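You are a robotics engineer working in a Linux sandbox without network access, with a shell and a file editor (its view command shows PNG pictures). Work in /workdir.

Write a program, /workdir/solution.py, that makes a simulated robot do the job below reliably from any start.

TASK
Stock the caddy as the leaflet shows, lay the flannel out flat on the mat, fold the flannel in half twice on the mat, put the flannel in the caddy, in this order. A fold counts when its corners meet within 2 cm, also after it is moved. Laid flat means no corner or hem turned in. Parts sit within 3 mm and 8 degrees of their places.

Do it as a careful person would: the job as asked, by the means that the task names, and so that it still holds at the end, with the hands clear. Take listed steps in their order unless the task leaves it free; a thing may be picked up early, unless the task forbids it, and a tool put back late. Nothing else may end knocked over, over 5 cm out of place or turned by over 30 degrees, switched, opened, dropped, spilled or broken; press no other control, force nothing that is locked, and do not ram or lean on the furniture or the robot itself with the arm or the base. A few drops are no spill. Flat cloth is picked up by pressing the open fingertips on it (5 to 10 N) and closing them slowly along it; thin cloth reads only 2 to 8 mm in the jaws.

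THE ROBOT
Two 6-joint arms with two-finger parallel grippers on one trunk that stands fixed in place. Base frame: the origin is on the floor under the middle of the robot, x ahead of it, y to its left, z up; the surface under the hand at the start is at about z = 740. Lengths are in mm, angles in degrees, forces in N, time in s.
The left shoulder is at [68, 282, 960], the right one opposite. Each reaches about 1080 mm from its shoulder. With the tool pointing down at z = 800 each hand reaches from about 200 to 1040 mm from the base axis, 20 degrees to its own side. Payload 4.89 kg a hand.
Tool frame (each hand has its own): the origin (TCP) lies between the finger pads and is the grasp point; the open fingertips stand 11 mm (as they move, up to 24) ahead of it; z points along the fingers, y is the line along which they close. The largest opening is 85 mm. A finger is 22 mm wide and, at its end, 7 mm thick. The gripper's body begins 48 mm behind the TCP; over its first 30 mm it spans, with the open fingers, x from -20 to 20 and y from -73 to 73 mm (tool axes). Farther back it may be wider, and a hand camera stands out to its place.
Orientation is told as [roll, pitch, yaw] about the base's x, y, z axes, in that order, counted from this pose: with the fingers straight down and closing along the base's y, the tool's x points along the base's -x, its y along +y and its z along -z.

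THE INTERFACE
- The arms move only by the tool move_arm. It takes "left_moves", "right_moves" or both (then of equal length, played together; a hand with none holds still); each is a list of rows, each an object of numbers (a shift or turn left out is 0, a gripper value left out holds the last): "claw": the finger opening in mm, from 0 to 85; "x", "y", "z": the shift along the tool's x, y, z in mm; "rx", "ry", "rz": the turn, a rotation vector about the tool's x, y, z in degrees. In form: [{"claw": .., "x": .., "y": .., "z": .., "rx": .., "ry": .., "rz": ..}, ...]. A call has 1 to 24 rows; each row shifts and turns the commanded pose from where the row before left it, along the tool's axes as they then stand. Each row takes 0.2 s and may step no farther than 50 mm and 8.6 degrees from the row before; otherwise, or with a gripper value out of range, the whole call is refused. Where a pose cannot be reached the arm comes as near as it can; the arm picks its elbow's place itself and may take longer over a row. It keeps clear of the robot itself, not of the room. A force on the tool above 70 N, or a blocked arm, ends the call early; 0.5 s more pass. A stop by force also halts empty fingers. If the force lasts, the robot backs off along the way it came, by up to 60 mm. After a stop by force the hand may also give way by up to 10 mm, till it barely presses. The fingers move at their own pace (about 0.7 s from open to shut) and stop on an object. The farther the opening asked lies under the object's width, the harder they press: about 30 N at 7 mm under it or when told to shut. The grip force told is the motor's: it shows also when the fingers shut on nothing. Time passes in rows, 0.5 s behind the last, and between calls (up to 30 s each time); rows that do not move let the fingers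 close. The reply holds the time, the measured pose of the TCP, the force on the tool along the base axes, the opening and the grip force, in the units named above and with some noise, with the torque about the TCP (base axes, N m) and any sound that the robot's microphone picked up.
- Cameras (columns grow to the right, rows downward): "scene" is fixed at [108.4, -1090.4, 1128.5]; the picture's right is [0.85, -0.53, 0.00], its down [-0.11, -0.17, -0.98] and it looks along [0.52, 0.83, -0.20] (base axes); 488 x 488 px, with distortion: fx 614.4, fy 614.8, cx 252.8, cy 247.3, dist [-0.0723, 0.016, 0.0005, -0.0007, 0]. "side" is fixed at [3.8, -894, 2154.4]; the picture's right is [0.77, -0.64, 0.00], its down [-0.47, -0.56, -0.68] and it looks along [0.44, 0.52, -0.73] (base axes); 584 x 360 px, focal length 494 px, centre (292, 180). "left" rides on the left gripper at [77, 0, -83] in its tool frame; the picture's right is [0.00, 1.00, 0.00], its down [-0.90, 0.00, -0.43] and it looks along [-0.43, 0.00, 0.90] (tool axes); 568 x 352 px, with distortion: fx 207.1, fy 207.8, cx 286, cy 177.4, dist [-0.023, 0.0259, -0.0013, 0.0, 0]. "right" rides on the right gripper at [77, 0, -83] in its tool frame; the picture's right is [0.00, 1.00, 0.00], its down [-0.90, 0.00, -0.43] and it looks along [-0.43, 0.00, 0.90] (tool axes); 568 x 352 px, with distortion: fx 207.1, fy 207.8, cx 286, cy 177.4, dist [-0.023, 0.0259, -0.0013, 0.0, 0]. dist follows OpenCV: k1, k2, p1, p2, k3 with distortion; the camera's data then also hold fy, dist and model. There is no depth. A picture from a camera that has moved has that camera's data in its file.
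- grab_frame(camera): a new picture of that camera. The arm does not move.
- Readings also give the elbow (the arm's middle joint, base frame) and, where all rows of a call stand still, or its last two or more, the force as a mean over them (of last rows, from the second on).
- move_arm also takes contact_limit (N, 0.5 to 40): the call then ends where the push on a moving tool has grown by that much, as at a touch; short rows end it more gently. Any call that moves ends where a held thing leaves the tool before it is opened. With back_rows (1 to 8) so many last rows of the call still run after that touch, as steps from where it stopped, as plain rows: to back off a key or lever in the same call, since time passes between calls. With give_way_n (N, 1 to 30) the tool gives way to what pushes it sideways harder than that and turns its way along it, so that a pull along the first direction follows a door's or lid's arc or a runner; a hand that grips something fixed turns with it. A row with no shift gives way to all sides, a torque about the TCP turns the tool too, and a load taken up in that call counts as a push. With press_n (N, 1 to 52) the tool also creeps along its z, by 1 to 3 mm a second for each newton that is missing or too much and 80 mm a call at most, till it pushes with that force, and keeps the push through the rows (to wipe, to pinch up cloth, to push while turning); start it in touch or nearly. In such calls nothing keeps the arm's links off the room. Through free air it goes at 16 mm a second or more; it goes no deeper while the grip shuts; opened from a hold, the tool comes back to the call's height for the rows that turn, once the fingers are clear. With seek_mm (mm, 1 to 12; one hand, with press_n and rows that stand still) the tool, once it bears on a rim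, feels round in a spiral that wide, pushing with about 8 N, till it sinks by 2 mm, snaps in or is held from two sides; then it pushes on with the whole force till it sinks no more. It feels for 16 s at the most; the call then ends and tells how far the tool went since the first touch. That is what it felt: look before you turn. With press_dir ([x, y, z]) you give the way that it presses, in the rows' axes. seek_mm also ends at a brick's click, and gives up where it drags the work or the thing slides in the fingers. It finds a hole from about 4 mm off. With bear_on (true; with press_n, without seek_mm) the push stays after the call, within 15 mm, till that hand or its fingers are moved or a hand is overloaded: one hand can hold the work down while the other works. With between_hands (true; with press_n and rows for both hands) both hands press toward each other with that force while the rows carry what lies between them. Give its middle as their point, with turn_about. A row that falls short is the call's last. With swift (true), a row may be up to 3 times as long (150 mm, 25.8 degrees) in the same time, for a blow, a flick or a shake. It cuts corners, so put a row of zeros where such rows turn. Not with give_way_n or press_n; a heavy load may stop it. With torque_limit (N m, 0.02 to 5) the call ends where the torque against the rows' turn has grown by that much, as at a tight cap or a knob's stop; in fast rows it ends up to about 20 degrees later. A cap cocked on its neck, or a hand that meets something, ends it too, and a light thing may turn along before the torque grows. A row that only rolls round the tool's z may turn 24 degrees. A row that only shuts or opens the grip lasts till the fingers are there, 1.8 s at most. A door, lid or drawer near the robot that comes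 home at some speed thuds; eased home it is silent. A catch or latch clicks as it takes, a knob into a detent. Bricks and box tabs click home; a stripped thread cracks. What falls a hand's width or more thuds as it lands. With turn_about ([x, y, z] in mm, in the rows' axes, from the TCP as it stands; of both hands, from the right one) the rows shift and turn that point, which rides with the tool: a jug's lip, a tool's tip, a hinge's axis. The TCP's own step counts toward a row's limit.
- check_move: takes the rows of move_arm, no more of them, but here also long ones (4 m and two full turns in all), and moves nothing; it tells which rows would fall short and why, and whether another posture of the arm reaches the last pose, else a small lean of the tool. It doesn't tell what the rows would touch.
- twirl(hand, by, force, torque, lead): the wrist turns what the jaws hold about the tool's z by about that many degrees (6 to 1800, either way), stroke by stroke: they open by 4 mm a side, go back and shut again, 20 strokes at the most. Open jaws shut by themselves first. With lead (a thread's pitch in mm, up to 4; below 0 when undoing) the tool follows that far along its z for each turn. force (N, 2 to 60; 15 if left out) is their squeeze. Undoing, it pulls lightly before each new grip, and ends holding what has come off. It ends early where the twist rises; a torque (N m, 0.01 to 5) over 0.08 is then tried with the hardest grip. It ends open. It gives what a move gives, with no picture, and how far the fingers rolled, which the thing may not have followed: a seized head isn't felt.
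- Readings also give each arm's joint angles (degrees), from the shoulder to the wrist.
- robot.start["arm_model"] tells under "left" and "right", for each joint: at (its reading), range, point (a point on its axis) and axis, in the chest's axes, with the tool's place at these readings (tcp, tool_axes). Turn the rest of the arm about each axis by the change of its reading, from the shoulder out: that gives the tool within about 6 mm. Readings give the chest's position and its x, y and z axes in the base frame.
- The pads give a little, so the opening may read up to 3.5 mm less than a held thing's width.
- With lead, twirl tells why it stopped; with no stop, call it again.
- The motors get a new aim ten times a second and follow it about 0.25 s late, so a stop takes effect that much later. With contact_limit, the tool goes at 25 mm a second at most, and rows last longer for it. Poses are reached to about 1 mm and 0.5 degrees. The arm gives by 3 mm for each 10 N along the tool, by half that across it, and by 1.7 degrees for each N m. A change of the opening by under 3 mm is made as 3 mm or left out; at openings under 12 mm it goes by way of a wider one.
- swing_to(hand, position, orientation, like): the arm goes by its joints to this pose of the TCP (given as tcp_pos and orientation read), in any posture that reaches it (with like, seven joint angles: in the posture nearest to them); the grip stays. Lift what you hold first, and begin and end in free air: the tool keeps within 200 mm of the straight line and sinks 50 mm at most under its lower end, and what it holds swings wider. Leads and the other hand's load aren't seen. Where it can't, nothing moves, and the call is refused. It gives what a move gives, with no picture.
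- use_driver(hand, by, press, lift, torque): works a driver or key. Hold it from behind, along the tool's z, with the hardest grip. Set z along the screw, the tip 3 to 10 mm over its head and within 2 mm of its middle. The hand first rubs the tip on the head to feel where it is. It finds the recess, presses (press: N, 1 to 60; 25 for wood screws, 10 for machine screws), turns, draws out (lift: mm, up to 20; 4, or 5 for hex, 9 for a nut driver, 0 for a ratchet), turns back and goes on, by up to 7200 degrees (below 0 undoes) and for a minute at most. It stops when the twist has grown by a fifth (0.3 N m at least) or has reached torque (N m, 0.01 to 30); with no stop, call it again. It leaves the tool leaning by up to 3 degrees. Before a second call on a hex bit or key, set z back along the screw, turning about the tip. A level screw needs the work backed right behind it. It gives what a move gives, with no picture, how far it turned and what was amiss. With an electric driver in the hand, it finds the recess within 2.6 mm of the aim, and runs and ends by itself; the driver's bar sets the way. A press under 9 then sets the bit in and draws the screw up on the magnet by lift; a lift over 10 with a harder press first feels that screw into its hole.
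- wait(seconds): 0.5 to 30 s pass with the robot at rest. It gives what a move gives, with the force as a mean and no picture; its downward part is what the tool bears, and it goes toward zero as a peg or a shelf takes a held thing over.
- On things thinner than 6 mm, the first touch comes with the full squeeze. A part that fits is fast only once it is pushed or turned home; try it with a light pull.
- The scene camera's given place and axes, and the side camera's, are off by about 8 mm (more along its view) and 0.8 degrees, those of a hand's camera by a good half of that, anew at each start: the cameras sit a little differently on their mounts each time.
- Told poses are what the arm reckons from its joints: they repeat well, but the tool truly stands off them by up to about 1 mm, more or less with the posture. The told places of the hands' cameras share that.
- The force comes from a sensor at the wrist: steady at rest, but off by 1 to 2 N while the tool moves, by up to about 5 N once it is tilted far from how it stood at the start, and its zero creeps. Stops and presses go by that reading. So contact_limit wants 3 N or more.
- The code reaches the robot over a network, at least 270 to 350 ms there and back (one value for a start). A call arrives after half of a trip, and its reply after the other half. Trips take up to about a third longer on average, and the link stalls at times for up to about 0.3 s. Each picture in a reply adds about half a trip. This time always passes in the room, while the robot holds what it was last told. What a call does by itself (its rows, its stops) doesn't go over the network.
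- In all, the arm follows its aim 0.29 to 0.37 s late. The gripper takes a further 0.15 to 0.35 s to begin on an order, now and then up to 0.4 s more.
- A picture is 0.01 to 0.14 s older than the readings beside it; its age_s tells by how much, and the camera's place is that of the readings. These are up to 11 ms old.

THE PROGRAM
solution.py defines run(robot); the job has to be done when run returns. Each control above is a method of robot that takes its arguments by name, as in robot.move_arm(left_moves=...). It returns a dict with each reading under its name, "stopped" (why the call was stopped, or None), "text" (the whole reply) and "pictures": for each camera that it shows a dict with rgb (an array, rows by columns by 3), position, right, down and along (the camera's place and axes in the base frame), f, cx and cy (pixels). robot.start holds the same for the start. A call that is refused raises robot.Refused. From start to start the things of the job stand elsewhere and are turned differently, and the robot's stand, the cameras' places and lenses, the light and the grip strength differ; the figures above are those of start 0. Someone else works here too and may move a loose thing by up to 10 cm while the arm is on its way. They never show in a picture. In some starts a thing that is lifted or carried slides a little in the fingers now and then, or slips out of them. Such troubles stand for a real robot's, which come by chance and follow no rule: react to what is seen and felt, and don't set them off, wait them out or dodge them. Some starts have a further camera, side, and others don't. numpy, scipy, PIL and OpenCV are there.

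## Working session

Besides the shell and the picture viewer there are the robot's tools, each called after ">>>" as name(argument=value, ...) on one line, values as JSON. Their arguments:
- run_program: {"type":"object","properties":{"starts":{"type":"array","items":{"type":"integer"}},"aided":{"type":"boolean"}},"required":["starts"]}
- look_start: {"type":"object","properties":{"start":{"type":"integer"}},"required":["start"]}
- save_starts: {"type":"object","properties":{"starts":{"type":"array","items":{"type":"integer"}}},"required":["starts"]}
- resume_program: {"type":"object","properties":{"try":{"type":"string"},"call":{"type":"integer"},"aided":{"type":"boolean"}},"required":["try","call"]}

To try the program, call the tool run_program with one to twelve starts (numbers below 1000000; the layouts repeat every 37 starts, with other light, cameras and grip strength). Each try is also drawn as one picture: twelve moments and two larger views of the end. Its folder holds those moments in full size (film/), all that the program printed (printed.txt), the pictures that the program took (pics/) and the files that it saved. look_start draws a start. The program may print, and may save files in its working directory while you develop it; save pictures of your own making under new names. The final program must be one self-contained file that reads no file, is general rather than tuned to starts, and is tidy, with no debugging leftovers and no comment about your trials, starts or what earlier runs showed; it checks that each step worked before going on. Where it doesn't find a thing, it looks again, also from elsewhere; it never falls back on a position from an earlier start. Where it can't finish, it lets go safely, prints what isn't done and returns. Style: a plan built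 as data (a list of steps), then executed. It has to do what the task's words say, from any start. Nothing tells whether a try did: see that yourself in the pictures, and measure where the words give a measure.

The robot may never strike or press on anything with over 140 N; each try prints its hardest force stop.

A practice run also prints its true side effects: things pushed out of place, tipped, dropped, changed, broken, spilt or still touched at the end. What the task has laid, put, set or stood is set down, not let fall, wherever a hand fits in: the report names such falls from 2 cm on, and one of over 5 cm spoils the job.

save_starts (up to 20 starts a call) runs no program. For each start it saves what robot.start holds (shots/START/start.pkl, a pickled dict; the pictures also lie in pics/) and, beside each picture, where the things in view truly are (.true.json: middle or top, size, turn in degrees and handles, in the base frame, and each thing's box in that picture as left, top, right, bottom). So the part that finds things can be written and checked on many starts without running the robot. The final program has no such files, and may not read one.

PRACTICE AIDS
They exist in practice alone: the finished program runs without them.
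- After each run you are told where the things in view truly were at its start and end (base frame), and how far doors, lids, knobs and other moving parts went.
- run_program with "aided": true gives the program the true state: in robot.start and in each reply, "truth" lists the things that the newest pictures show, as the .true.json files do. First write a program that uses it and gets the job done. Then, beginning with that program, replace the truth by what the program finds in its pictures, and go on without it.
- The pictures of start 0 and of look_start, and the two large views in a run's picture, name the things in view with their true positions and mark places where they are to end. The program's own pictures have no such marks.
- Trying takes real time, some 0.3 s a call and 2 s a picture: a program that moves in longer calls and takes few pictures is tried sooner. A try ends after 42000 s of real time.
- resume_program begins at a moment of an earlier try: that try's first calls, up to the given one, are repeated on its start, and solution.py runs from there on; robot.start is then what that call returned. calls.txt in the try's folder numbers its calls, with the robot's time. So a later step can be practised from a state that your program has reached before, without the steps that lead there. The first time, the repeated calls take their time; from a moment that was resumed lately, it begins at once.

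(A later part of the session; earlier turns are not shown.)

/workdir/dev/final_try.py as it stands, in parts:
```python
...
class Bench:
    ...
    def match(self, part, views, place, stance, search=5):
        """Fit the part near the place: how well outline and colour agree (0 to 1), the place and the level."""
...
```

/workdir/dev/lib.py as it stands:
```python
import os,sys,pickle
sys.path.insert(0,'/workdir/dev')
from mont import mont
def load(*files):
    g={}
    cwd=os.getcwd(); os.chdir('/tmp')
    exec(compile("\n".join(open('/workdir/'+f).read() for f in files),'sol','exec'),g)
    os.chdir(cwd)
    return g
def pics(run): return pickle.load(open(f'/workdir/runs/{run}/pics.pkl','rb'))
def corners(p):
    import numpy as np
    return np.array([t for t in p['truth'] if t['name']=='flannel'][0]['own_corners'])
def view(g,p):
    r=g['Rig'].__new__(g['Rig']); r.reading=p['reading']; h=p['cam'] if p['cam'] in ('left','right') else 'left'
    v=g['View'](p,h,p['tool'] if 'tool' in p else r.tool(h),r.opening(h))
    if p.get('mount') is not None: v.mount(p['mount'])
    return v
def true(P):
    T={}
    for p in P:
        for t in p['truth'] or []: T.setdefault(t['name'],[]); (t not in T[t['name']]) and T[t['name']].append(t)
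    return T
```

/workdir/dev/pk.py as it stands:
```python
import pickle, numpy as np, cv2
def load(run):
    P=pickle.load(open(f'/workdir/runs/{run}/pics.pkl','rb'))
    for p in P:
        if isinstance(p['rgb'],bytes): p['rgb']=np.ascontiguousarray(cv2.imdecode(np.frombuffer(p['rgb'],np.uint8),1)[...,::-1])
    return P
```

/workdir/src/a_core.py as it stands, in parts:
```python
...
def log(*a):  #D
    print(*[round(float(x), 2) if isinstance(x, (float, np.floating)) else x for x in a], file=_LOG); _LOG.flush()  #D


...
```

```bash
cd /workdir; sed -n 288,380p src/f_fold.py; cat src/c_see.py
```

```text
        return False

    def take_by_faces(self, ends, manners, layers=1):
        """Take the near hem by its faces, close to its right and left end, where it stands out over the table's edge."""
        for inset in (20, 32, 24):
            ends = self.near_ends(ends)
            if layers == 1:
                ends = self.overhang(ends)
            place, width = np.array([BRINK - 1.5, ends[:, 1].mean(), 0.0]), norm(ends[1] - ends[0])
            self.choose_grips(width - 2 * inset, manners)
            if self.scoop(place, layers):
                log("BITES", place[0] - ends[:, 0], width)  #D
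                return Hem(place, width, place[0] - ends[:, 0], layers)
        raise Mishap("the hem could not be taken")

    def release_hem(self, place, station, retreat, layers=1, way=1):
        """Open the fingers at this station and take them so far ahead, off the hem."""
        ahead, rise, pitch = station
        for hand in self.grips: self.rig.look(hand)  #D
        self.rig.grip(dict.fromkeys(self.grips, [12 + 3 * layers]))
        stations = (ahead + retreat, rise, pitch), (ahead + retreat, rise + 40, pitch), (ahead, 125, np.clip(pitch, -15, 25))
        self.go(self.hem_path(place, stations, way), step=20)


def on_edge(q):
    """The pose raised so that the lowest edge of the leaning fingertips stands where their middle stood."""
    return shifted(q, PAD_WIDTH / 2 * np.sin(np.radians(norm(q[3:5]))) * UP)


def paths_of(stations):
    return {hand: [poses[hand] for poses in stations] for hand in stations[0]}


def leans_of(poses):
    return np.array([poses[hand][3:5] for hand in HANDS])


def line_between(right, left):
    """The place [x, y, yaw] midway between these points, facing so that they lie on its right and left."""
    return at_height((right + left) / 2, bearing(left - right) - 90)


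# ---------------------------------------------------------------- spreading the flannel

WHOLE, TIME_ALLOWED = 6.0, 1800.0
FLING = ((106, 317), (-19, 307), (86, 307), (206, 287), (236, 307), (216, 267), (216, 137), (161, 47), (76, 28), (34, 16))


class Spreader(Hands):
    """Lays the flannel out flat; it keeps count of its flings, and of what it has tried since it last smoothed the flannel."""

    def __init__(self, rig, bench):
        super().__init__(rig, bench)
        self.tried, self.flings = [], 0

    def draw_out(self, tip):
        """Lift the flannel by this tip and draw it across the mat; returns the tip that trails behind."""
        def on_diagonal(ahead, rise):
            return self.held("left", (ahead, ahead + 12, rise), 225)

        self.take({"left": (tip, 0.0)})
        path = [shifted(self.rig.aim["left"], 150 * UP), on_diagonal(80, 435)] + [on_diagonal(30, 435)] * 4
        self.carry({"left": path + [on_diagonal(65, 385), on_diagonal(232, 170), on_diagonal(327, 25)]}, step=38)
        self.go({"right": [self.reaching("right", (40, 60, 200), 45.0)]}, claw={"right": 50})
        log("TAILPIC")  #D
        outline = self.outline("right", (100, 120), 190)
        return tip_at(outline, extreme(outline, 225))

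    def take_diagonal(self, tip):
        """Get the flannel by two opposite corners."""
        for least in (390, 385, 375, 365, 340):
            tip = self.draw_out(tip)
            length = norm(tip.point - self.fingertips("left")[:2])
            log("TAIL", tip.point, tip.inward, length)  #D
            if length > least and tip.point[0] > max(-35, tip.point[1] - 135) and self.has_room("right", tip, 45.0):
                return self.take({"right": (tip, 45.0)})
            self.rig.grip({"left": [50]})
            self.go({"left": [shifted(self.rig.aim["left"], 80 * UP)], "right": [CLEAR]})
        raise Mishap("no opposite corner was found")

    def open_up(self, outline):
        """Get the heaped flannel by two neighbouring corners and smooth it: lay it as a triangle, and take the left hand to the apex."""
        tips = [tip_at(outline, extreme(outline, angle)) for angle in (233, 180, 135, 45)]
        tips = [tip for tip in tips if tip.point.min() > -20 and self.has_room("left", tip, 0.0)]
        if not tips:
            return self.fetch(outline)
        self.take_diagonal(tips[(self.tried.count(self.open_up) - 1) % len(tips)])
        span = self.span() - 10
        leans = leans_of(self.holding((260, 30, 290), 90, span + 20))

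        def poses(span, ahead=260.0, rise=290.0):
            return self.holding((ahead, 30, rise), 90, span, min(1.0, rise / 250) * leans)



# ---------------------------------------------------------------- seeing the flannel

CLOTH, LAYER = 310.0, 3.0


def cloth_mask(view, shine):
    """The pixels that show the flannel: those that are plainly yellow, and the warm ones within so many pixels of them."""
    rgb = cv2.GaussianBlur(view.rgb, (0, 0), 0.7) + 4
    logs = np.log(rgb)
    rgb /= np.exp(np.median((logs - logs[..., 1:2])[np.ptp(logs, axis=-1) < 0.3], axis=0))
    red, green, blue = np.moveaxis(np.log(rgb), -1, 0)
    amount = (rgb[..., 0] + rgb[..., 1]) / 2 - rgb[..., 2]
    yellow = ndimage.binary_opening(((green - blue) - 0.6 * np.abs(red - green) > 0.32) & (amount > 12))
    warm = (green - blue > np.maximum(0.18, red - green + 0.03)) & (red - blue > 0.25) & (amount > 10)
    mask = ndimage.binary_dilation(yellow, iterations=shine, mask=warm)
    inner = ndimage.binary_erosion(mask, iterations=2)
    return inner | (mask & (amount > 0.45 * ndimage.maximum_filter(amount, 5)))


def outline_in(view, ground, middle, half, shine=8):
    """The flannel's outline round the middle, as plane points in the frame of the ground."""
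    points = grid(middle, (half, half), 1.0, LAYER)
    patch = ndimage.binary_opening(view.sample(cloth_mask(view, shine), carried(ground, points)) > 0.5)
    contours = cv2.findContours(patch.astype(np.uint8), cv2.RETR_EXTERNAL, cv2.CHAIN_APPROX_NONE)[0]
    best = max(contours, key=cv2.contourArea, default=None)
    if best is None or cv2.contourArea(best) < 600:
        raise Mishap("the flannel is not in view")
    return points[best[:, 0, 1], best[:, 0, 0], :2]


def extreme(points, angle, band=1.5):
    reach = points @ heading(angle)
    return points[reach > reach.max() - band].mean(axis=0)


def coverage(outline):
    """The share of the open flannel's area that this outline holds."""
    return cv2.contourArea(outline.astype(np.float32)) / CLOTH ** 2


class Tip(NamedTuple):
    """A point of the flannel's outline, and the direction from there into the cloth."""
    point: np.ndarray
    inward: float

    def inside(self, depth):
        return self.point + depth * heading(self.inward)

    def offsets(self, outline, reach):
        """How far inward and how far aside the outline's points within reach lie."""
        near = outline[norm(outline - self.point) < reach] - self.point
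        if len(near) < 20:
            raise Mishap("the corner is not where it was")
        return near @ heading(self.inward), near @ heading(self.inward + 90)

    def refound(self, outline):
        """The same tip on this outline."""
        depth, aside = self.offsets(outline, 45.0)
        rank = depth + 0.25 * np.abs(aside)
        best = rank < rank.min() + 1.5
        return self._replace(point=self.inside(depth[best].mean()) + aside[best].mean() * heading(self.inward + 90))

    def squared(self, outline):
        """The point in which the two edges beside this square corner meet, also if the corner is turned in."""
        point, sides = self.refound(outline).point, (self.inward - 45, self.inward + 45)
        for along, inward in (sides, sides[::-1]):
            with suppress(Mishap):
                point = point + np.median(Tip(point + 35 * heading(along), inward).offsets(outline, 25.0)[0]) * heading(inward)
        return point


def tip_at(outline, point):
    """The tip at this point of the outline; it points along the middle between its two sides."""
    near = outline[norm(outline - point) < 45] - point
    return Tip(point, bearing((near / np.maximum(norm(near), 10)[:, None]).sum(axis=0)))


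def corner_toward(outline, angle):
    """The square corner of the outline that points along this bearing."""
    return Tip(extreme(outline, angle), angle + 180).squared(outline)


def ends_of(outline):
    """The right and the left end of the outline's near side."""
    return np.array([corner_toward(outline, angle) for angle in (225, 135)])


def corners_of(outline):
    """The corners of an outline that lies about square: near right, far right, far left, near left."""
    return np.array([extreme(outline, angle) for angle in (225, 315, 45, 135)])


def square_of(outline):
    """The same corners, as the points in which the lines along the four sides meet."""
    corners, lines = corners_of(outline), []
    for start, end in zip(corners, np.roll(corners, -1, axis=0)):
        share, aside = (outline - start) @ unit(end - start) / max(norm(end - start), 1.0), (outline - start) @ across(unit(end - start))
        side = outline[(np.abs(share - 0.5) < 0.35) & (np.abs(aside) < 40)]
        if len(side) < 20:
            raise Mishap("the flannel has no four sides")
        dx, dy, x, y = cv2.fitLine(side.astype(np.float32), cv2.DIST_HUBER, 0, 0.01, 0.01).ravel()
        lines.append([dy, -dx, dy * x - dx * y])
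    return np.array([np.linalg.lstsq(pair[:, :2], pair[:, 2], rcond=None)[0] for pair in np.stack([np.roll(lines, 1, axis=0), lines], 1).astype(float)])


def inward_from(corners, k):
    """The tip at one of these corners."""
    return Tip(corners[k], bearing(corners.mean(axis=0) - corners[k]))


def sides_of(corners):
    return norm(np.roll(corners, -1, axis=0) - corners)


def misfit(outline, corners):
    """How far the sides between the corners are from the outline, for 30 points on each side."""
    sides = np.linspace(corners, np.roll(corners, -1, axis=0), 30, axis=1)
    return spatial.cKDTree(outline).query(sides)[0]
```

```bash
cd /workdir; cat dev/final.sh dev/full.sh dev/build.sh dev/exp23.py dev/ed.py dev/pi.py dev/fv.py; ls runs | tail -30; grep -n "TIME_ALLOWED\|^WHOLE\|^FLING" src/*.py
```

```text
#!/bin/bash
cd /workdir; cat src/{a_core,b_fit,d_bench,c_see,e_stock,f_fold,g_plan}.py | grep -v '#D$' | python3 -c "
import sys,re
print(re.sub(r'\n{4,}','\n\n\n',sys.stdin.read()).rstrip())" > ${1:-solution.py}; python3 -m py_compile ${1:-solution.py} && python3 dev/unused.py ${1:-solution.py}; wc -l ${1:-solution.py}; date
#!/bin/bash
/workdir/dev/build.sh src/a_core.py src/b_fit.py src/d_bench.py src/c_see.py src/e_stock.py src/f_fold.py src/g_plan.py
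#!/bin/bash
cd /workdir; cat "$@" > solution.py; python3 -m py_compile solution.py && date

TIME_ALLOWED = 540
_plan = plan_for


def plan_for(stocker, folder):
    return [step for step in _plan(stocker, folder) if not step.text.startswith("seat")]
class Ed:
    def __init__(s,p): s.p='/workdir/'+p; s.s=open(s.p).read()
    def sub(s,a,b,cnt=1):
        assert a in s.s, a
        s.s=s.s.replace(a,b,cnt)
    def between(s,start,end,new):
        i=s.s.index(start); j=s.s.index(end,i)
        s.s=s.s[:i]+new+s.s[j:]
    def save(s): open(s.p,'w').write(s.s)
# list pictures with robot time, the step printed at that time, and camera place
import sys,glob,json,re,numpy as np
run=sys.argv[1]; t0=float(sys.argv[2]) if len(sys.argv)>2 else 0
calls=[l.split() for l in open(f'/workdir/runs/{run}/calls.txt')]
G=[float(c[1]) for c in calls if c[3]=='grab_frame']
F=[f for f in sorted(glob.glob(f'/workdir/runs/{run}/pics/*.json'),key=lambda f:int(f.split('/')[-1].split('_')[0])) if not f.split('/')[-1].startswith('000')]
ev=[(float(l.split()[0])+0.6,'## '+l.strip()) for l in open(f'/workdir/runs/{run}/printed.txt') if re.match(r'\s*\d+ s ',l)]
assert len(G)==len(F),(len(G),len(F))
for t,f in zip(G,F):
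    d=json.load(open(f)); ev.append((t,f.split('/')[-1][:-5].replace('_left','L').replace('_right','R')+'(z%d)'%d['position'][2]))
out=''
for t,s in sorted(ev):
    if t>=t0: out+=('\n'+s+': ' if s.startswith('##') else ' '+s)
print(run,out)
# usage: fv.py cols scale run:idx,idx ... (negative idx = from the end); crops round the flannel
import sys,glob,json,numpy as np,cv2
sys.path.insert(0,'/workdir/dev')
from mont import mont
from PIL import Image, ImageDraw
cols,size=int(sys.argv[1]),int(sys.argv[2]); ims=[]
for a in sys.argv[3:]:
    run,idx=a.split(':'); F=sorted(glob.glob(f'/workdir/runs/{run}/pics/*.png'),key=lambda f:int(f.split('/')[-1].split('_')[0]))
    for t in idx.split(','):
        f=F[int(t)] if int(t)<0 else [f for f in F if int(f.split('/')[-1].split('_')[0])==int(t)][0]
        im=np.array(Image.open(f).convert('RGB').rotate(180)).astype(float)
        L=np.log(im+4); m=((L[...,1]-L[...,2])-0.6*abs(L[...,0]-L[...,1])>0.55)&(im[...,0]>60)
        n,lab,st,_=cv2.connectedComponentsWithStats(m.astype(np.uint8)); k=1+st[1:,4].argmax(); x,y,w,h=st[k,:4]
        r=max(w,h)/2+12; cx,cy=x+w/2,y+h/2
        g=np.clip(im*190/np.percentile(im[lab==k][:,0],90),0,255).astype(np.uint8)
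        I=Image.fromarray(g).crop((int(cx-r),int(cy-r),int(cx+r),int(cy+r))).resize((size,size),Image.BICUBIC)
        ImageDraw.Draw(I).text((3,size-12),run[4:]+' '+f.split('/')[-1][:-4],fill=(255,60,60)); ims.append(np.array(I))
mont(ims,'/workdir/v/a.png',cols,1)
056_start18
056_start24
056_start3
056_start5
056_start6
056_start8
056_start9
057_start8
058_start40
058_start42
058_start43
058_start45
058_start46
058_start50
058_start52
058_start53
058_start58
058_start59
058_start61
058_start63
059_start27
059_start28
059_start29
059_start30
059_start31
059_start32
059_start33
059_start34
059_start35
059_start36
src/f_fold.py:332:WHOLE, TIME_ALLOWED = 6.0, 1800.0
src/f_fold.py:333:FLING = ((106, 317), (-19, 307), (86, 307), (206, 287), (236, 307), (216, 267), (216, 137), (161, 47), (76, 28), (34, 16))
src/f_fold.py:483:        while self.rig.reading["t"] < TIME_ALLOWED:
```

```bash
cd /workdir; cat dev/lb.py; python dev/lb.py 058 056 2>&1 | head -120
```

```text
import sys,re,glob,numpy as np
for f in sorted(sum([glob.glob(f'/workdir/runs/{r}_start*/log.txt') for r in sys.argv[1:]],[])):
    L=open(f).read().split('\n'); ops=[]; pic=None; prev=None; out=[]
    for l in L:
        if l.startswith('   pic') and '[[' in l: pic=(l.split()[1],np.array(eval(l[l.index('[['):l.index(']]')+2]),float))
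        if l.startswith(('BRUSH','IRON','LAY')): ops.append(l.split()[0][0]+l.split()[1][:1])
        if l.startswith('FLAT?'):
            g=np.array(re.findall(r'\[([^\]]*)\]',l)[-1].split(),float); c=pic[1]; m=c.mean(0)
            c=c[[np.argmax((c-m)[:,:2]@[np.cos(a),np.sin(a)]) for a in np.radians([225,315,45,135])]]
            out.append(f"  p{pic[0]:3} {' '.join(ops[-5:]):16} gap {' '.join('%4.1f'%x for x in g)}  z {' '.join('%3d'%(x-743) for x in c[:,2])}  diag {np.linalg.norm((c[0]-c[2])[:2])-438.4:.0f} {np.linalg.norm((c[1]-c[3])[:2])-438.4:.0f}"); ops=[]
    if any(' I' in o or ' B' in o for o in out): print(f.split('/')[-2]); print('\n'.join(out))
056_start1
  p16  Lt Le Lf         gap  3.3  5.6  4.4  0.9  z   0   0   0   9  diag 4 1
  p17  I0 I1 I2 I3      gap  3.3  5.8  4.0  0.3  z   0   0   0   6  diag 4 5
056_start13
  p19  Lt Le Le Lf      gap  0.6 12.9  4.7  0.8  z   4  13   0   7  diag 13 -13
  p20  B1               gap  0.1  8.6  3.3  1.1  z   4  14   0   7  diag 13 -7
  p21  I0 I2 I3         gap  0.5 10.6  1.4  0.5  z   3  14   0   7  diag 13 -7
056_start14
  p26  Lt Le Lt Le Lf   gap  2.3  6.4  1.2  0.6  z   0   0   4   6  diag 10 6
  p27  B1               gap  1.6  5.3  2.7  0.9  z   0   0   4   6  diag 10 6
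  p28  I0 I1 I2 I3      gap  1.9  3.0  1.0  0.8  z   0   0   3   3  diag 10 7
056_start15
  p16  Lt Le Lf         gap  1.9  3.6  3.5  0.6  z   1  15   0   4  diag 4 1
  p17  I0 I1 I2 I3      gap  2.3  2.2  4.0  0.8  z   1  13   0   3  diag 5 4
056_start24
  p21  Lt Le Le Lf      gap  0.3  1.0  1.2  1.3  z   1  16   1   6  diag 10 -2
  p22  I0 I1 I2 I3      gap  0.7  1.7  2.3  1.1  z   0  10   0   6  diag 10 2
056_start3
  p16  Lt Le Lf         gap  2.9  3.0  9.3  2.9  z   3   3   0   4  diag -2 7
  p17  B2               gap  4.5  2.7  9.5  2.5  z   3   3   0   4  diag -1 7
  p18  I0 I1 I3         gap  3.6  3.9 10.6  3.0  z   3   1   0   3  diag -1 6
056_start5
  p19  Lt Le Le Lf      gap  1.8  2.6  3.2  1.9  z   8  16   0   7  diag 6 -1
  p20  I0 I1 I2 I3      gap  2.3  0.7  3.9  1.8  z   8   4   0   7  diag 8 5
056_start6
  p20  Lt Le Le Lf      gap  1.4  1.7  5.4  0.8  z   1  18   1   3  diag 10 1
  p21  I0 I1 I2 I3      gap  1.3  0.4  7.8  0.9  z   2   9   1   3  diag 11 6
056_start8
  p14  Lt Le Lf         gap  0.7  2.5  6.7  1.2  z   1   4   0   5  diag 6 9
  p15  B2               gap  1.9  3.3  3.4  1.4  z   1   4   0   5  diag 6 9
  p16  I0 I1 I2 I3      gap  1.6  2.7  5.8  1.2  z   1   3   0   1  diag 7 10
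056_start9
  p18  Lt Le Lf         gap  2.3  1.8  1.2  2.6  z   1   6   6   1  diag 7 7
  p19  I0 I1 I2 I3      gap  2.6  3.6  1.0  2.2  z   1   5   3   0  diag 8 8
058_start40
  p31  Lt Le Lf         gap  0.3  0.3  4.6  1.7  z   1   7   0   5  diag 5 7
  p32  I0 I1 I2 I3      gap  1.6  1.0  3.9  2.4  z   0   3   0   4  diag 6 8
058_start43
  p32  Lt Le Lf         gap  7.2  1.5  0.3  0.6  z   0   4   9   0  diag -8 9
  p33  B0               gap  6.7  1.9  1.3  1.4  z   0   4   9   0  diag -8 9
  p34  I0 I1 I2 I3      gap  6.4  2.7  4.6  1.2  z   0   2   1   0  diag -8 10
058_start45
  p29  Lt Le Lf         gap  2.4  0.8  7.0  1.1  z   0   5   0   4  diag 4 8
  p30  B2               gap  2.4  0.8  8.3  1.5  z   0   5   0   4  diag 4 8
  p31  I0 I1 I3         gap  1.9  3.2  7.0  2.2  z   0   2   0   3  diag 4 8
058_start46
  p35  Lt Le Lf         gap  1.5  6.7  1.8  2.2  z   0  21   0   3  diag 9 -13
  p36  B1               gap  5.7  2.0  4.1  7.3  z   0  10   0   3  diag -10 -8
  p47  Le Lf            gap  9.0  0.5  3.2  0.8  z   0   5   6   5  diag -8 11
  p48  B0               gap  9.0  0.7  2.2  1.0  z   0   5   6   5  diag -8 11
058_start50
  p31  Lt Le Le Lf      gap  2.0 27.8 11.3  0.6  z   1   1   1   0  diag -42 -42
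  p41  Le Lf            gap  2.2  2.8  1.0  2.2  z   1   6  10   3  diag 6 8
  p42  I0 I1 I2 I3      gap  2.2  1.5  0.4  2.2  z   1   5   6   3  diag 8 9
058_start58
  p31  Lt Le Le Lf      gap  1.3  8.8  7.3  1.3  z   5   0   0   7  diag 4 -25
  p43  Le Lf            gap  0.9  0.4  4.2  2.9  z   1   1   0   0  diag 6 11
  p44  I0 I1 I2 I3      gap  0.4  2.3  4.4  2.7  z   0   1   0   0  diag 6 11
058_start59
  p30  Lt Le Lf         gap  4.8  4.7  2.8  1.6  z   0   0   0   3  diag -4 9
  p31  I0 I1 I2 I3      gap  1.1  4.0  3.2  1.5  z   0   0   0   3  diag 3 10
058_start61
  p33  Lt Le Le Lf      gap  1.4  0.7  6.5  2.1  z   0  18   7   0  diag 2 -2
  p34  B2               gap  1.5  1.4  5.5  2.8  z   0  18   7   0  diag 2 -2
  p35  I0 I1 I2 I3      gap  1.1  0.8  6.8  3.0  z   0  12   6   0  diag 4 3
058_start63
  p31  Lt Le Lf         gap  7.9  2.6  0.8  1.1  z   7  13   8   5  diag -12 2
  p32  B0               gap  8.5  2.4  2.9  1.1  z   7  13   8   5  diag -12 2
  p33  I1 I2 I3         gap  8.2  2.8  0.3  0.8  z   7  12   8   4  diag -12 4
```

```bash
cd /workdir; cmp solution.py dev/sol_059.txt && echo same; cat dev/t64.py; cat dev/pq.py | head -60; sed -n 272,289p src/f_fold.py
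```

```text
same
from mock import *
g['where']=lambda: print(traceback.format_exc())
Tip.refound=lambda s,o: s; Tip.squared=lambda s,o: s.point
R=lambda x,y,a,b: poly([(x,y),(x+a,y),(x+a,y+b),(x,y+b)])
g['outline_in']=lambda *a: R(-80,-80,160,160)
cut=lambda c: poly([(20,35+c),(20+c,35),(330-c,35),(330,35+c),(330,345-c),(330-c,345),(20+c,345),(20,345-c)])
D=poly([(-52,140),(59,29),(170,140),(59,251)])
for cxy in [(813,-40),(813,60),(763,-140),(763,60),(813,-90),(813,10),(763,-40)]:
    rig=MockRig(); b=bench(*cxy); f=Folder(rig,b)
    outs=[]; last=[None]
    def outline(h,s,half):
        if half==460: last[0]=outs.pop(0); return last[0]
        if half==230: return R(s[0]-2,35,300,310) if last[0][:,1].max()>300 else last[0]
        if half==110: return R(s[0],s[1],10,10)
        return R(-45.5,35,310,310)
    f.outline=outline
    rig.q['left']=f.reaching("left",(140,180,360),0.0); rig.q['right']=CLEAR.copy(); rig.aim=dict(rig.q)
    outs[:]=[R(30,35,220,310),cut(22),R(20,35,310,310),R(20,35,310,310), R(-49,52,310,158),D,D]
    print(cxy); f.spread(); f.fold_once(); f.fold_again(); f.stow()
    f.fetch(R(56,-227,160,160))
    show(rig)
    print('   t',round(rig.reading['t']))
# usage: pq.py out-cols scale crop run:idx,idx run:idx ...   (crop: c = centre crop, f = full)
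import sys,pickle
sys.path.insert(0,'/workdir/dev')
from mont import mont
from pk import load
import numpy as np
from PIL import Image, ImageDraw
cols,sc,crop=int(sys.argv[1]),float(sys.argv[2]),sys.argv[3]
ims=[]
for a in sys.argv[4:]:
    run,idx=a.split(':')
    P=load(run)
    I=[]
    for t in idx.split(','):
        if '-' in t[1:]: x,y=t.split('-'); I+=list(range(int(x),int(y)+1))
        else: I.append(int(t))
    for i in I:
        if i>=len(P): continue
        im=Image.fromarray(P[i]['rgb'])
        if P[i]['cam'] in('left','right'):
            im=im.rotate(180)
            if crop=='c': im=im.crop((142,50,422,270))
        elif crop=='c': im=im.crop((130,120,410,340))
        else: im=im.crop((0,60,488,412))
        ImageDraw.Draw(im).text((3,im.size[1]-12),f"{run[8:]} {i} {P[i]['cam']}",fill=(255,60,60))
        ims.append(np.array(im))
mont(ims,'/workdir/v/a.png',cols,sc)
    def scoop(self, place, layers):
        """Shut the jaws on the layers that stand out over the table's edge at this place, and lift them a little; False if a hand has none."""
        rig, hands = self.rig, list(self.grips)
        self.go(self.hem_path(place, APPROACH), claw=dict.fromkeys(hands, 85))
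        for ahead, rise, opening in SCOOP:
            paths, claw = self.hem_path(place, [(ahead, rise + 2 * (layers - 1), 50)]), dict.fromkeys(hands, opening)
            if rig.move(paths, claw=claw):
                self.go(paths, claw=claw)
        rig.grip(dict.fromkeys(hands, [0, 0]))
        log("HOLDS faces", *[rig.opening(hand) for hand in hands])  #D
        for hand in hands: self.rig.look(hand)  #D
        if all(1.0 < rig.opening(hand) < 8 + 4 * layers for hand in hands):
            self.carry(self.hem_path(place, [(10, 40, 50)]))
            return True
        rig.grip(dict.fromkeys(hands, [85]))
        self.go(self.hem_path(place, APPROACH[-2::-1]))
        return False
```

```bash
cd /workdir; python - <<'E'
import glob,re
for f in sorted(glob.glob('runs/05[68]_start*/log.txt')):
    t=0;w=0;out=[]
    for l in open(f):
        m=re.match(r'\s+t ([\d.]+) w (\d+)',l)
        if m: t=float(m[1]); w+=int(m[2])
        if l.startswith('STEP'): out.append('%s@%d'%(l.split()[1][:4],t))
        if l.startswith('FLAT?'): out.append('F%d'%t)
    print(f.split('/')[1],' '.join(o for o in out if not o.startswith('seat')),'end',t,'rate %.1f'%(w/t))
E
for s in 27 28 29 30 31 32 33 34 35 36; do echo "== $s: $(grep -v seat runs/059_start$s/printed.txt | sed 's/flannel: //; s/  */ /g; s/ s / /' | cut -c1-34 | tr '\n' '|')"; done; cat dev/mock.py | head -70
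```

```text
056_start0 lay@0 F308 F456 end 513.1 rate 7.1
056_start1 lay@0 F236 F279 fold@279 fold@365 end 383.2 rate 6.0
056_start13 lay@0 F301 F318 F353 fold@353 fold@426 put@488 end 561.4 rate 6.7
056_start14 lay@0 F414 F430 F472 fold@472 fold@547 put@607 end 688.1 rate 6.7
056_start15 lay@0 F253 F297 fold@297 fold@372 put@432 end 484.9 rate 6.2
056_start18 lay@0 F486 end 486.6 rate 7.3
056_start24 lay@0 F337 F381 fold@381 end 486.4 rate 7.0
056_start3 lay@0 F238 F253 F286 fold@286 fold@381 put@440 end 564.6 rate 6.5
056_start5 lay@0 F300 F342 fold@342 fold@441 put@492 end 630.8 rate 7.1
056_start6 lay@0 F304 F347 fold@347 end 453.4 rate 6.4
056_start8 lay@0 F207 F224 F269 fold@269 fold@346 put@406 end 533.5 rate 6.5
056_start9 lay@0 F276 F319 fold@319 fold@391 put@450 end 518.6 rate 6.6
058_start40 find@0 lay@29 F289 F331 fold@331 lay@383 end 559.9 rate 6.9
058_start42 find@0 lay@33 F322 F478 end 791.2 rate 7.6
058_start43 find@0 lay@32 F340 F355 F399 fold@399 fold@472 see@520 put@533 take@613 end 617.8 rate 6.3
058_start45 find@0 lay@27 F266 F283 F318 fold@318 fold@394 see@443 put@456 take@537 end 541.9 rate 6.7
058_start46 find@0 lay@28 F373 F389 F521 F537 end 572.9 rate 7.1
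058_start50 find@0 lay@29 F294 F412 F455 fold@455 fold@539 see@586 put@600 take@681 end 684.8 rate 6.5
058_start52 find@0 lay@31 end 552.6 rate 8.9
058_start53 find@0 lay@31 F399 F533 end 550.9 rate 7.8
058_start58 find@0 lay@29 F315 F467 F512 fold@512 fold@602 see@652 put@667 lay@737 end 748.7 rate 6.8
058_start59 find@0 lay@31 F312 F355 fold@355 fold@444 see@509 put@523 take@610 end 614.3 rate 7.3
058_start61 find@0 lay@32 F367 F383 F428 fold@428 fold@544 see@594 put@608 take@690 end 694.6 rate 6.7
058_start63 find@0 lay@28 F301 F316 F348 fold@348 fold@430 see@477 put@490 take@567 end 570.7 rate 7.3
== 27:  0 find the mat, the caddy and the| 252 lay the flannel out flat| 265 open up| 428 fling| 497 brush corners| 512 iron corners| 545 fold the flannel in half| 656 fold the flannel in half agai| 733 see where the caddy stands| 747 put the flannel in the caddy| 832 take the hands clear|
== 28:  0 find the mat, the caddy and the| 162 looking for the felt drum aga| 280 lay the flannel out flat| 294 open up| 457 fling| 527 brush corners| 549 iron corners| 582 fold the flannel in half| 652 fold the flannel in half agai| 698 see where the caddy stands| 712 put the flannel in the caddy| 793 take the hands clear|
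== 29:  0 find the mat, the caddy and the| 227 lay the flannel out flat| 239 open up| 454 fling| 519 brush corners| 535 smooth| 579 fling| 646 brush corners| 660 smooth| 717 fling| 786 brush corners| 802 smooth| 854 fling| 920 brush corners| 935 iron corners| 969 fold the flannel in half| 1049 going back: fell short| 1049 lay the flannel out flat| 1070 open up| 1230 fling| 1305 brush corners| 1320 smooth| 1381 fling| 1449 brush corners| 1466 iron corners| 1508 fold the flannel in half| 1592 fold the flannel in half aga| 1649 see where the caddy stands| 1662 put the flannel in the caddy| 1740 take the hands clear|
== 30:  0 find the mat, the caddy and the| 251 lay the flannel out flat| 265 open up| 430 fling| 501 brush corners| 517 open up| 641 fling| 708 brush corners| 724 iron corners| 768 fold the flannel in half| 840 fold the flannel in half agai| 901 see where the caddy stands| 916 put the flannel in the caddy| 994 take the hands clear|
== 31:  0 find the mat, the caddy and the| 238 lay the flannel out flat| 249 open up| 416 fling| 483 iron corners| 525 fold the flannel in half| 596 fold the flannel in half agai| 642 see where the caddy stands| 656 put the flannel in the caddy| 720 going back: the flannel does | 720 lay the flannel out flat| 735 open up| 764 open up| 1000 fling| 1069 brush corners| 1086 iron corners| 1119 fold the flannel in half| 1215 fold the flannel in half aga| 1260 see where the caddy stands| 1274 put the flannel in the caddy| 1350 take the hands clear|
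== 32:  0 find the mat, the caddy and the| 265 lay the flannel out flat| 278 open up| 413 fling| 484 brush corners| 502 iron corners| 546 fold the flannel in half| 618 fold the flannel in half agai| 683 see where the caddy stands| 699 put the flannel in the caddy| 779 take the hands clear|
== 33:  0 find the mat, the caddy and the| 156 looking for the felt drum aga| 264 lay the flannel out flat| 275 open up| 525 open up| 745 fling| 812 smooth| 865 fling| 933 brush corners| 957 smooth| 1010 fling| 1081 brush corners| 1098 iron corners| 1140 fold the flannel in half| 1221 fold the flannel in half aga| 1267 see where the caddy stands| 1281 put the flannel in the caddy| 1356 take the hands clear|
== 34:  0 find the mat, the caddy and the| 250 lay the flannel out flat| 262 open up| 424 open up| 703 fling| 798 brush corners| 814 open up| 828 putting the flannel down: sto| 840 smooth| 892 fling| 962 iron corners| 1004 fold the flannel in half| 1074 fold the flannel in half aga| 1150 going back: the lower hem wo| 1150 lay the flannel out flat| 1169 open up| 1372 fling| 1441 brush corners| 1459 iron corners| 1493 fold the flannel in half| 1578 fold the flannel in half aga| 1626 see where the caddy stands| 1640 put the flannel in the caddy| 1719 take the hands clear|
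== 35:  0 find the mat, the caddy and the| 256 lay the flannel out flat| 268 open up| 430 smooth| 480 fling| 546 iron corners| 589 fold the flannel in half| 680 fold the flannel in half agai| 724 see where the caddy stands| 738 put the flannel in the caddy| 811 take the hands clear|
== 36:  0 find the mat, the caddy and the| 241 lay the flannel out flat| 253 open up| 409 fling| 478 iron corners| 522 fold the flannel in half| 593 fold the flannel in half agai| 640 see where the caddy stands| 654 put the flannel in the caddy| 734 take the hands clear|
# kinematic dry run of the cloth motions
from lib import *
import numpy as np, traceback
g=load('src/a_core.py','src/b_fit.py','src/d_bench.py','src/c_see.py','src/e_stock.py','src/f_fold.py'); globals().update(g)
g['log']=lambda *a: None
def bend(p):
    a=at_height(heading(p.azimuth),0); f=p.forearm_end-p.elbow; l=p.wrist-p.inner_wrist
    return np.degrees(np.arctan2(f@a,f[2]))%360+np.degrees(np.arctan2(l[2],l@a))
def balls(hand,q,opening):
    p=Posture(hand,q); A=tool_axes(q); out=[]
    def seg(a,b,r,n=8): out.extend([(*x,r) for x in np.linspace(a,b,n)])
    normal=at_height(heading(p.azimuth+90),0)*SIDE[hand]
    seg(shoulder(hand)-138*normal,p.elbow-138*normal,58,14); seg(p.elbow-138*normal,p.elbow,60,4); seg(p.elbow,p.forearm_end,45,14)
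    seg(p.forearm_end+30*normal,p.inner_wrist,45,5); seg(p.inner_wrist,p.wrist,45,5); seg(p.wrist-30*A[:,2],q[:3]-100*A[:,2],44,6)
    seg(q[:3]+A@[84,-15,-90],q[:3]+A@[84,15,-90],26,2)
    for s in (1,-1): seg(q[:3]+A@[0,s*(opening/2+3),15],q[:3]+A@[0,s*(opening/4+32),-62],17,5)
    return np.array(out)
class MockRig(Rig):
    def __init__(s):
        s.q={'left':pose((695,324,985)),'right':pose((628,-202,984))}; s.o=dict(left=85.,right=85.); s.aim=dict(s.q); s.reading={'t':0}; s.stats={}; s.robot=s
    def pose(s,hand,tool=None): return s.q[hand]
    def opening(s,h): return max(s.o[h],2.5)
    def force(s,h): return np.zeros(3)
    def look(s,c): return None
    def wait(s,seconds): pass
    def send(s,rows,**o):
        where='<'.join(f.name for f in traceback.extract_stack()[::-1] if f.filename=='sol' and f.name not in('move','go','carry','follow','grip'))
        n=len(list(rows.values())[0]); assert n<=24
        for k in range(n):
            for h,R in rows.items():
                r=R[k]; d=np.array([r.get(a,0) for a in 'xyz']); w=np.array([r.get(a,0) for a in('rx','ry','rz')])
                assert norm(d)<=50*(3 if o.get("swift") else 1) and norm(w)<=8.6*(3 if o.get("swift") else 1),(where,d,w)
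                A=tool_axes(s.q[h]); q=pose_of(frame(s.q[h][:3]+A@d,A@Rotation.from_rotvec(w,degrees=True).as_matrix()))
                q[5]+=360*np.round((s.q[h][5]-q[5])/360); s.q[h]=q; s.o[h]=r.get('claw',s.o[h])
            a,b=(balls(h,s.q[h],s.o[h]) for h in HANDS)
            gap=(norm(a[:,None,:3]-b[:,:3])-a[:,None,3]-b[:,3]).min()
            P=[Posture(h,s.q[h]) for h in HANDS]
            st=s.stats.setdefault(where,[1e9,1e9,0,1e9,0,0,1e9,1e9,0,1e9]); st[9]=min(st[9],*[norm((p.forearm_end-shoulder(h))[:2]) for p,h in zip(P,HANDS)]); st[8]=max(st[8],*map(bend,P)); pts=np.vstack([carried(frame(s.q[h][:3],tool_axes(s.q[h])),hand_points(s.o[h],0)) for h in HANDS]+[p.underside() for p in P]); st[6]=min(st[6],*[np.maximum(k.gap(pts),pts[:,2]-k.top).min() for k in BLOCKS]); st[7]=min(st[7],np.maximum(pts[:,2]-742,BLOCKS[0].place[0]+32+20-188-25.5-pts[:,0]).min()); st[0]=min(st[0],gap); st[1]=min(st[1],*[p.spare for p in P]); st[2]=max(st[2],*[abs(p.roll) for p in P]); st[3]=min(st[3],*[p.regular for p in P]); st[4]=max(st[4],*[norm(s.q[h][3:5]) for h in HANDS]); st[5]+=1
        s.reading['t']+=0.2*n+0.9
def poly(pts):
    pts=np.array(pts,float); return np.vstack([np.linspace(a,b,int(norm(a-b))) for a,b in zip(pts,np.roll(pts,-1,0))])
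class B: pass
BLOCKS=[]
def bench(cx,cy):
    b=Bench(); b.caddy=np.array([cx,cy,0.]); b.mat=np.array([cx+20,cy+345,0.])
    BLOCKS[:]=[Block(np.array([cx+x,cy+y,0.]),np.array(sz,float),top,1.0) for x,y,sz,top in [(-32,113.5,(236,9),771),(-32,-113.5,(236,9),771),(-145.5,0,(9,236),771),(114,0,(72,236),771),(118,0,(36,210),812),(350,0,(60,320),1000)]]
    return b
def show(rig):
    for k,v in rig.stats.items():
        if v[0]<30 or v[1]<3 or v[2]>165 or v[3]<0.35 or v[6]<8 or v[7]<0 or v[8]>268 or v[9]<208 or '-v' in sys.argv: print('  ',k,'gap %d spare %d roll %d reg %.2f lean %d rows %d caddy %d low %d bend %d body %d'%tuple(v))
```

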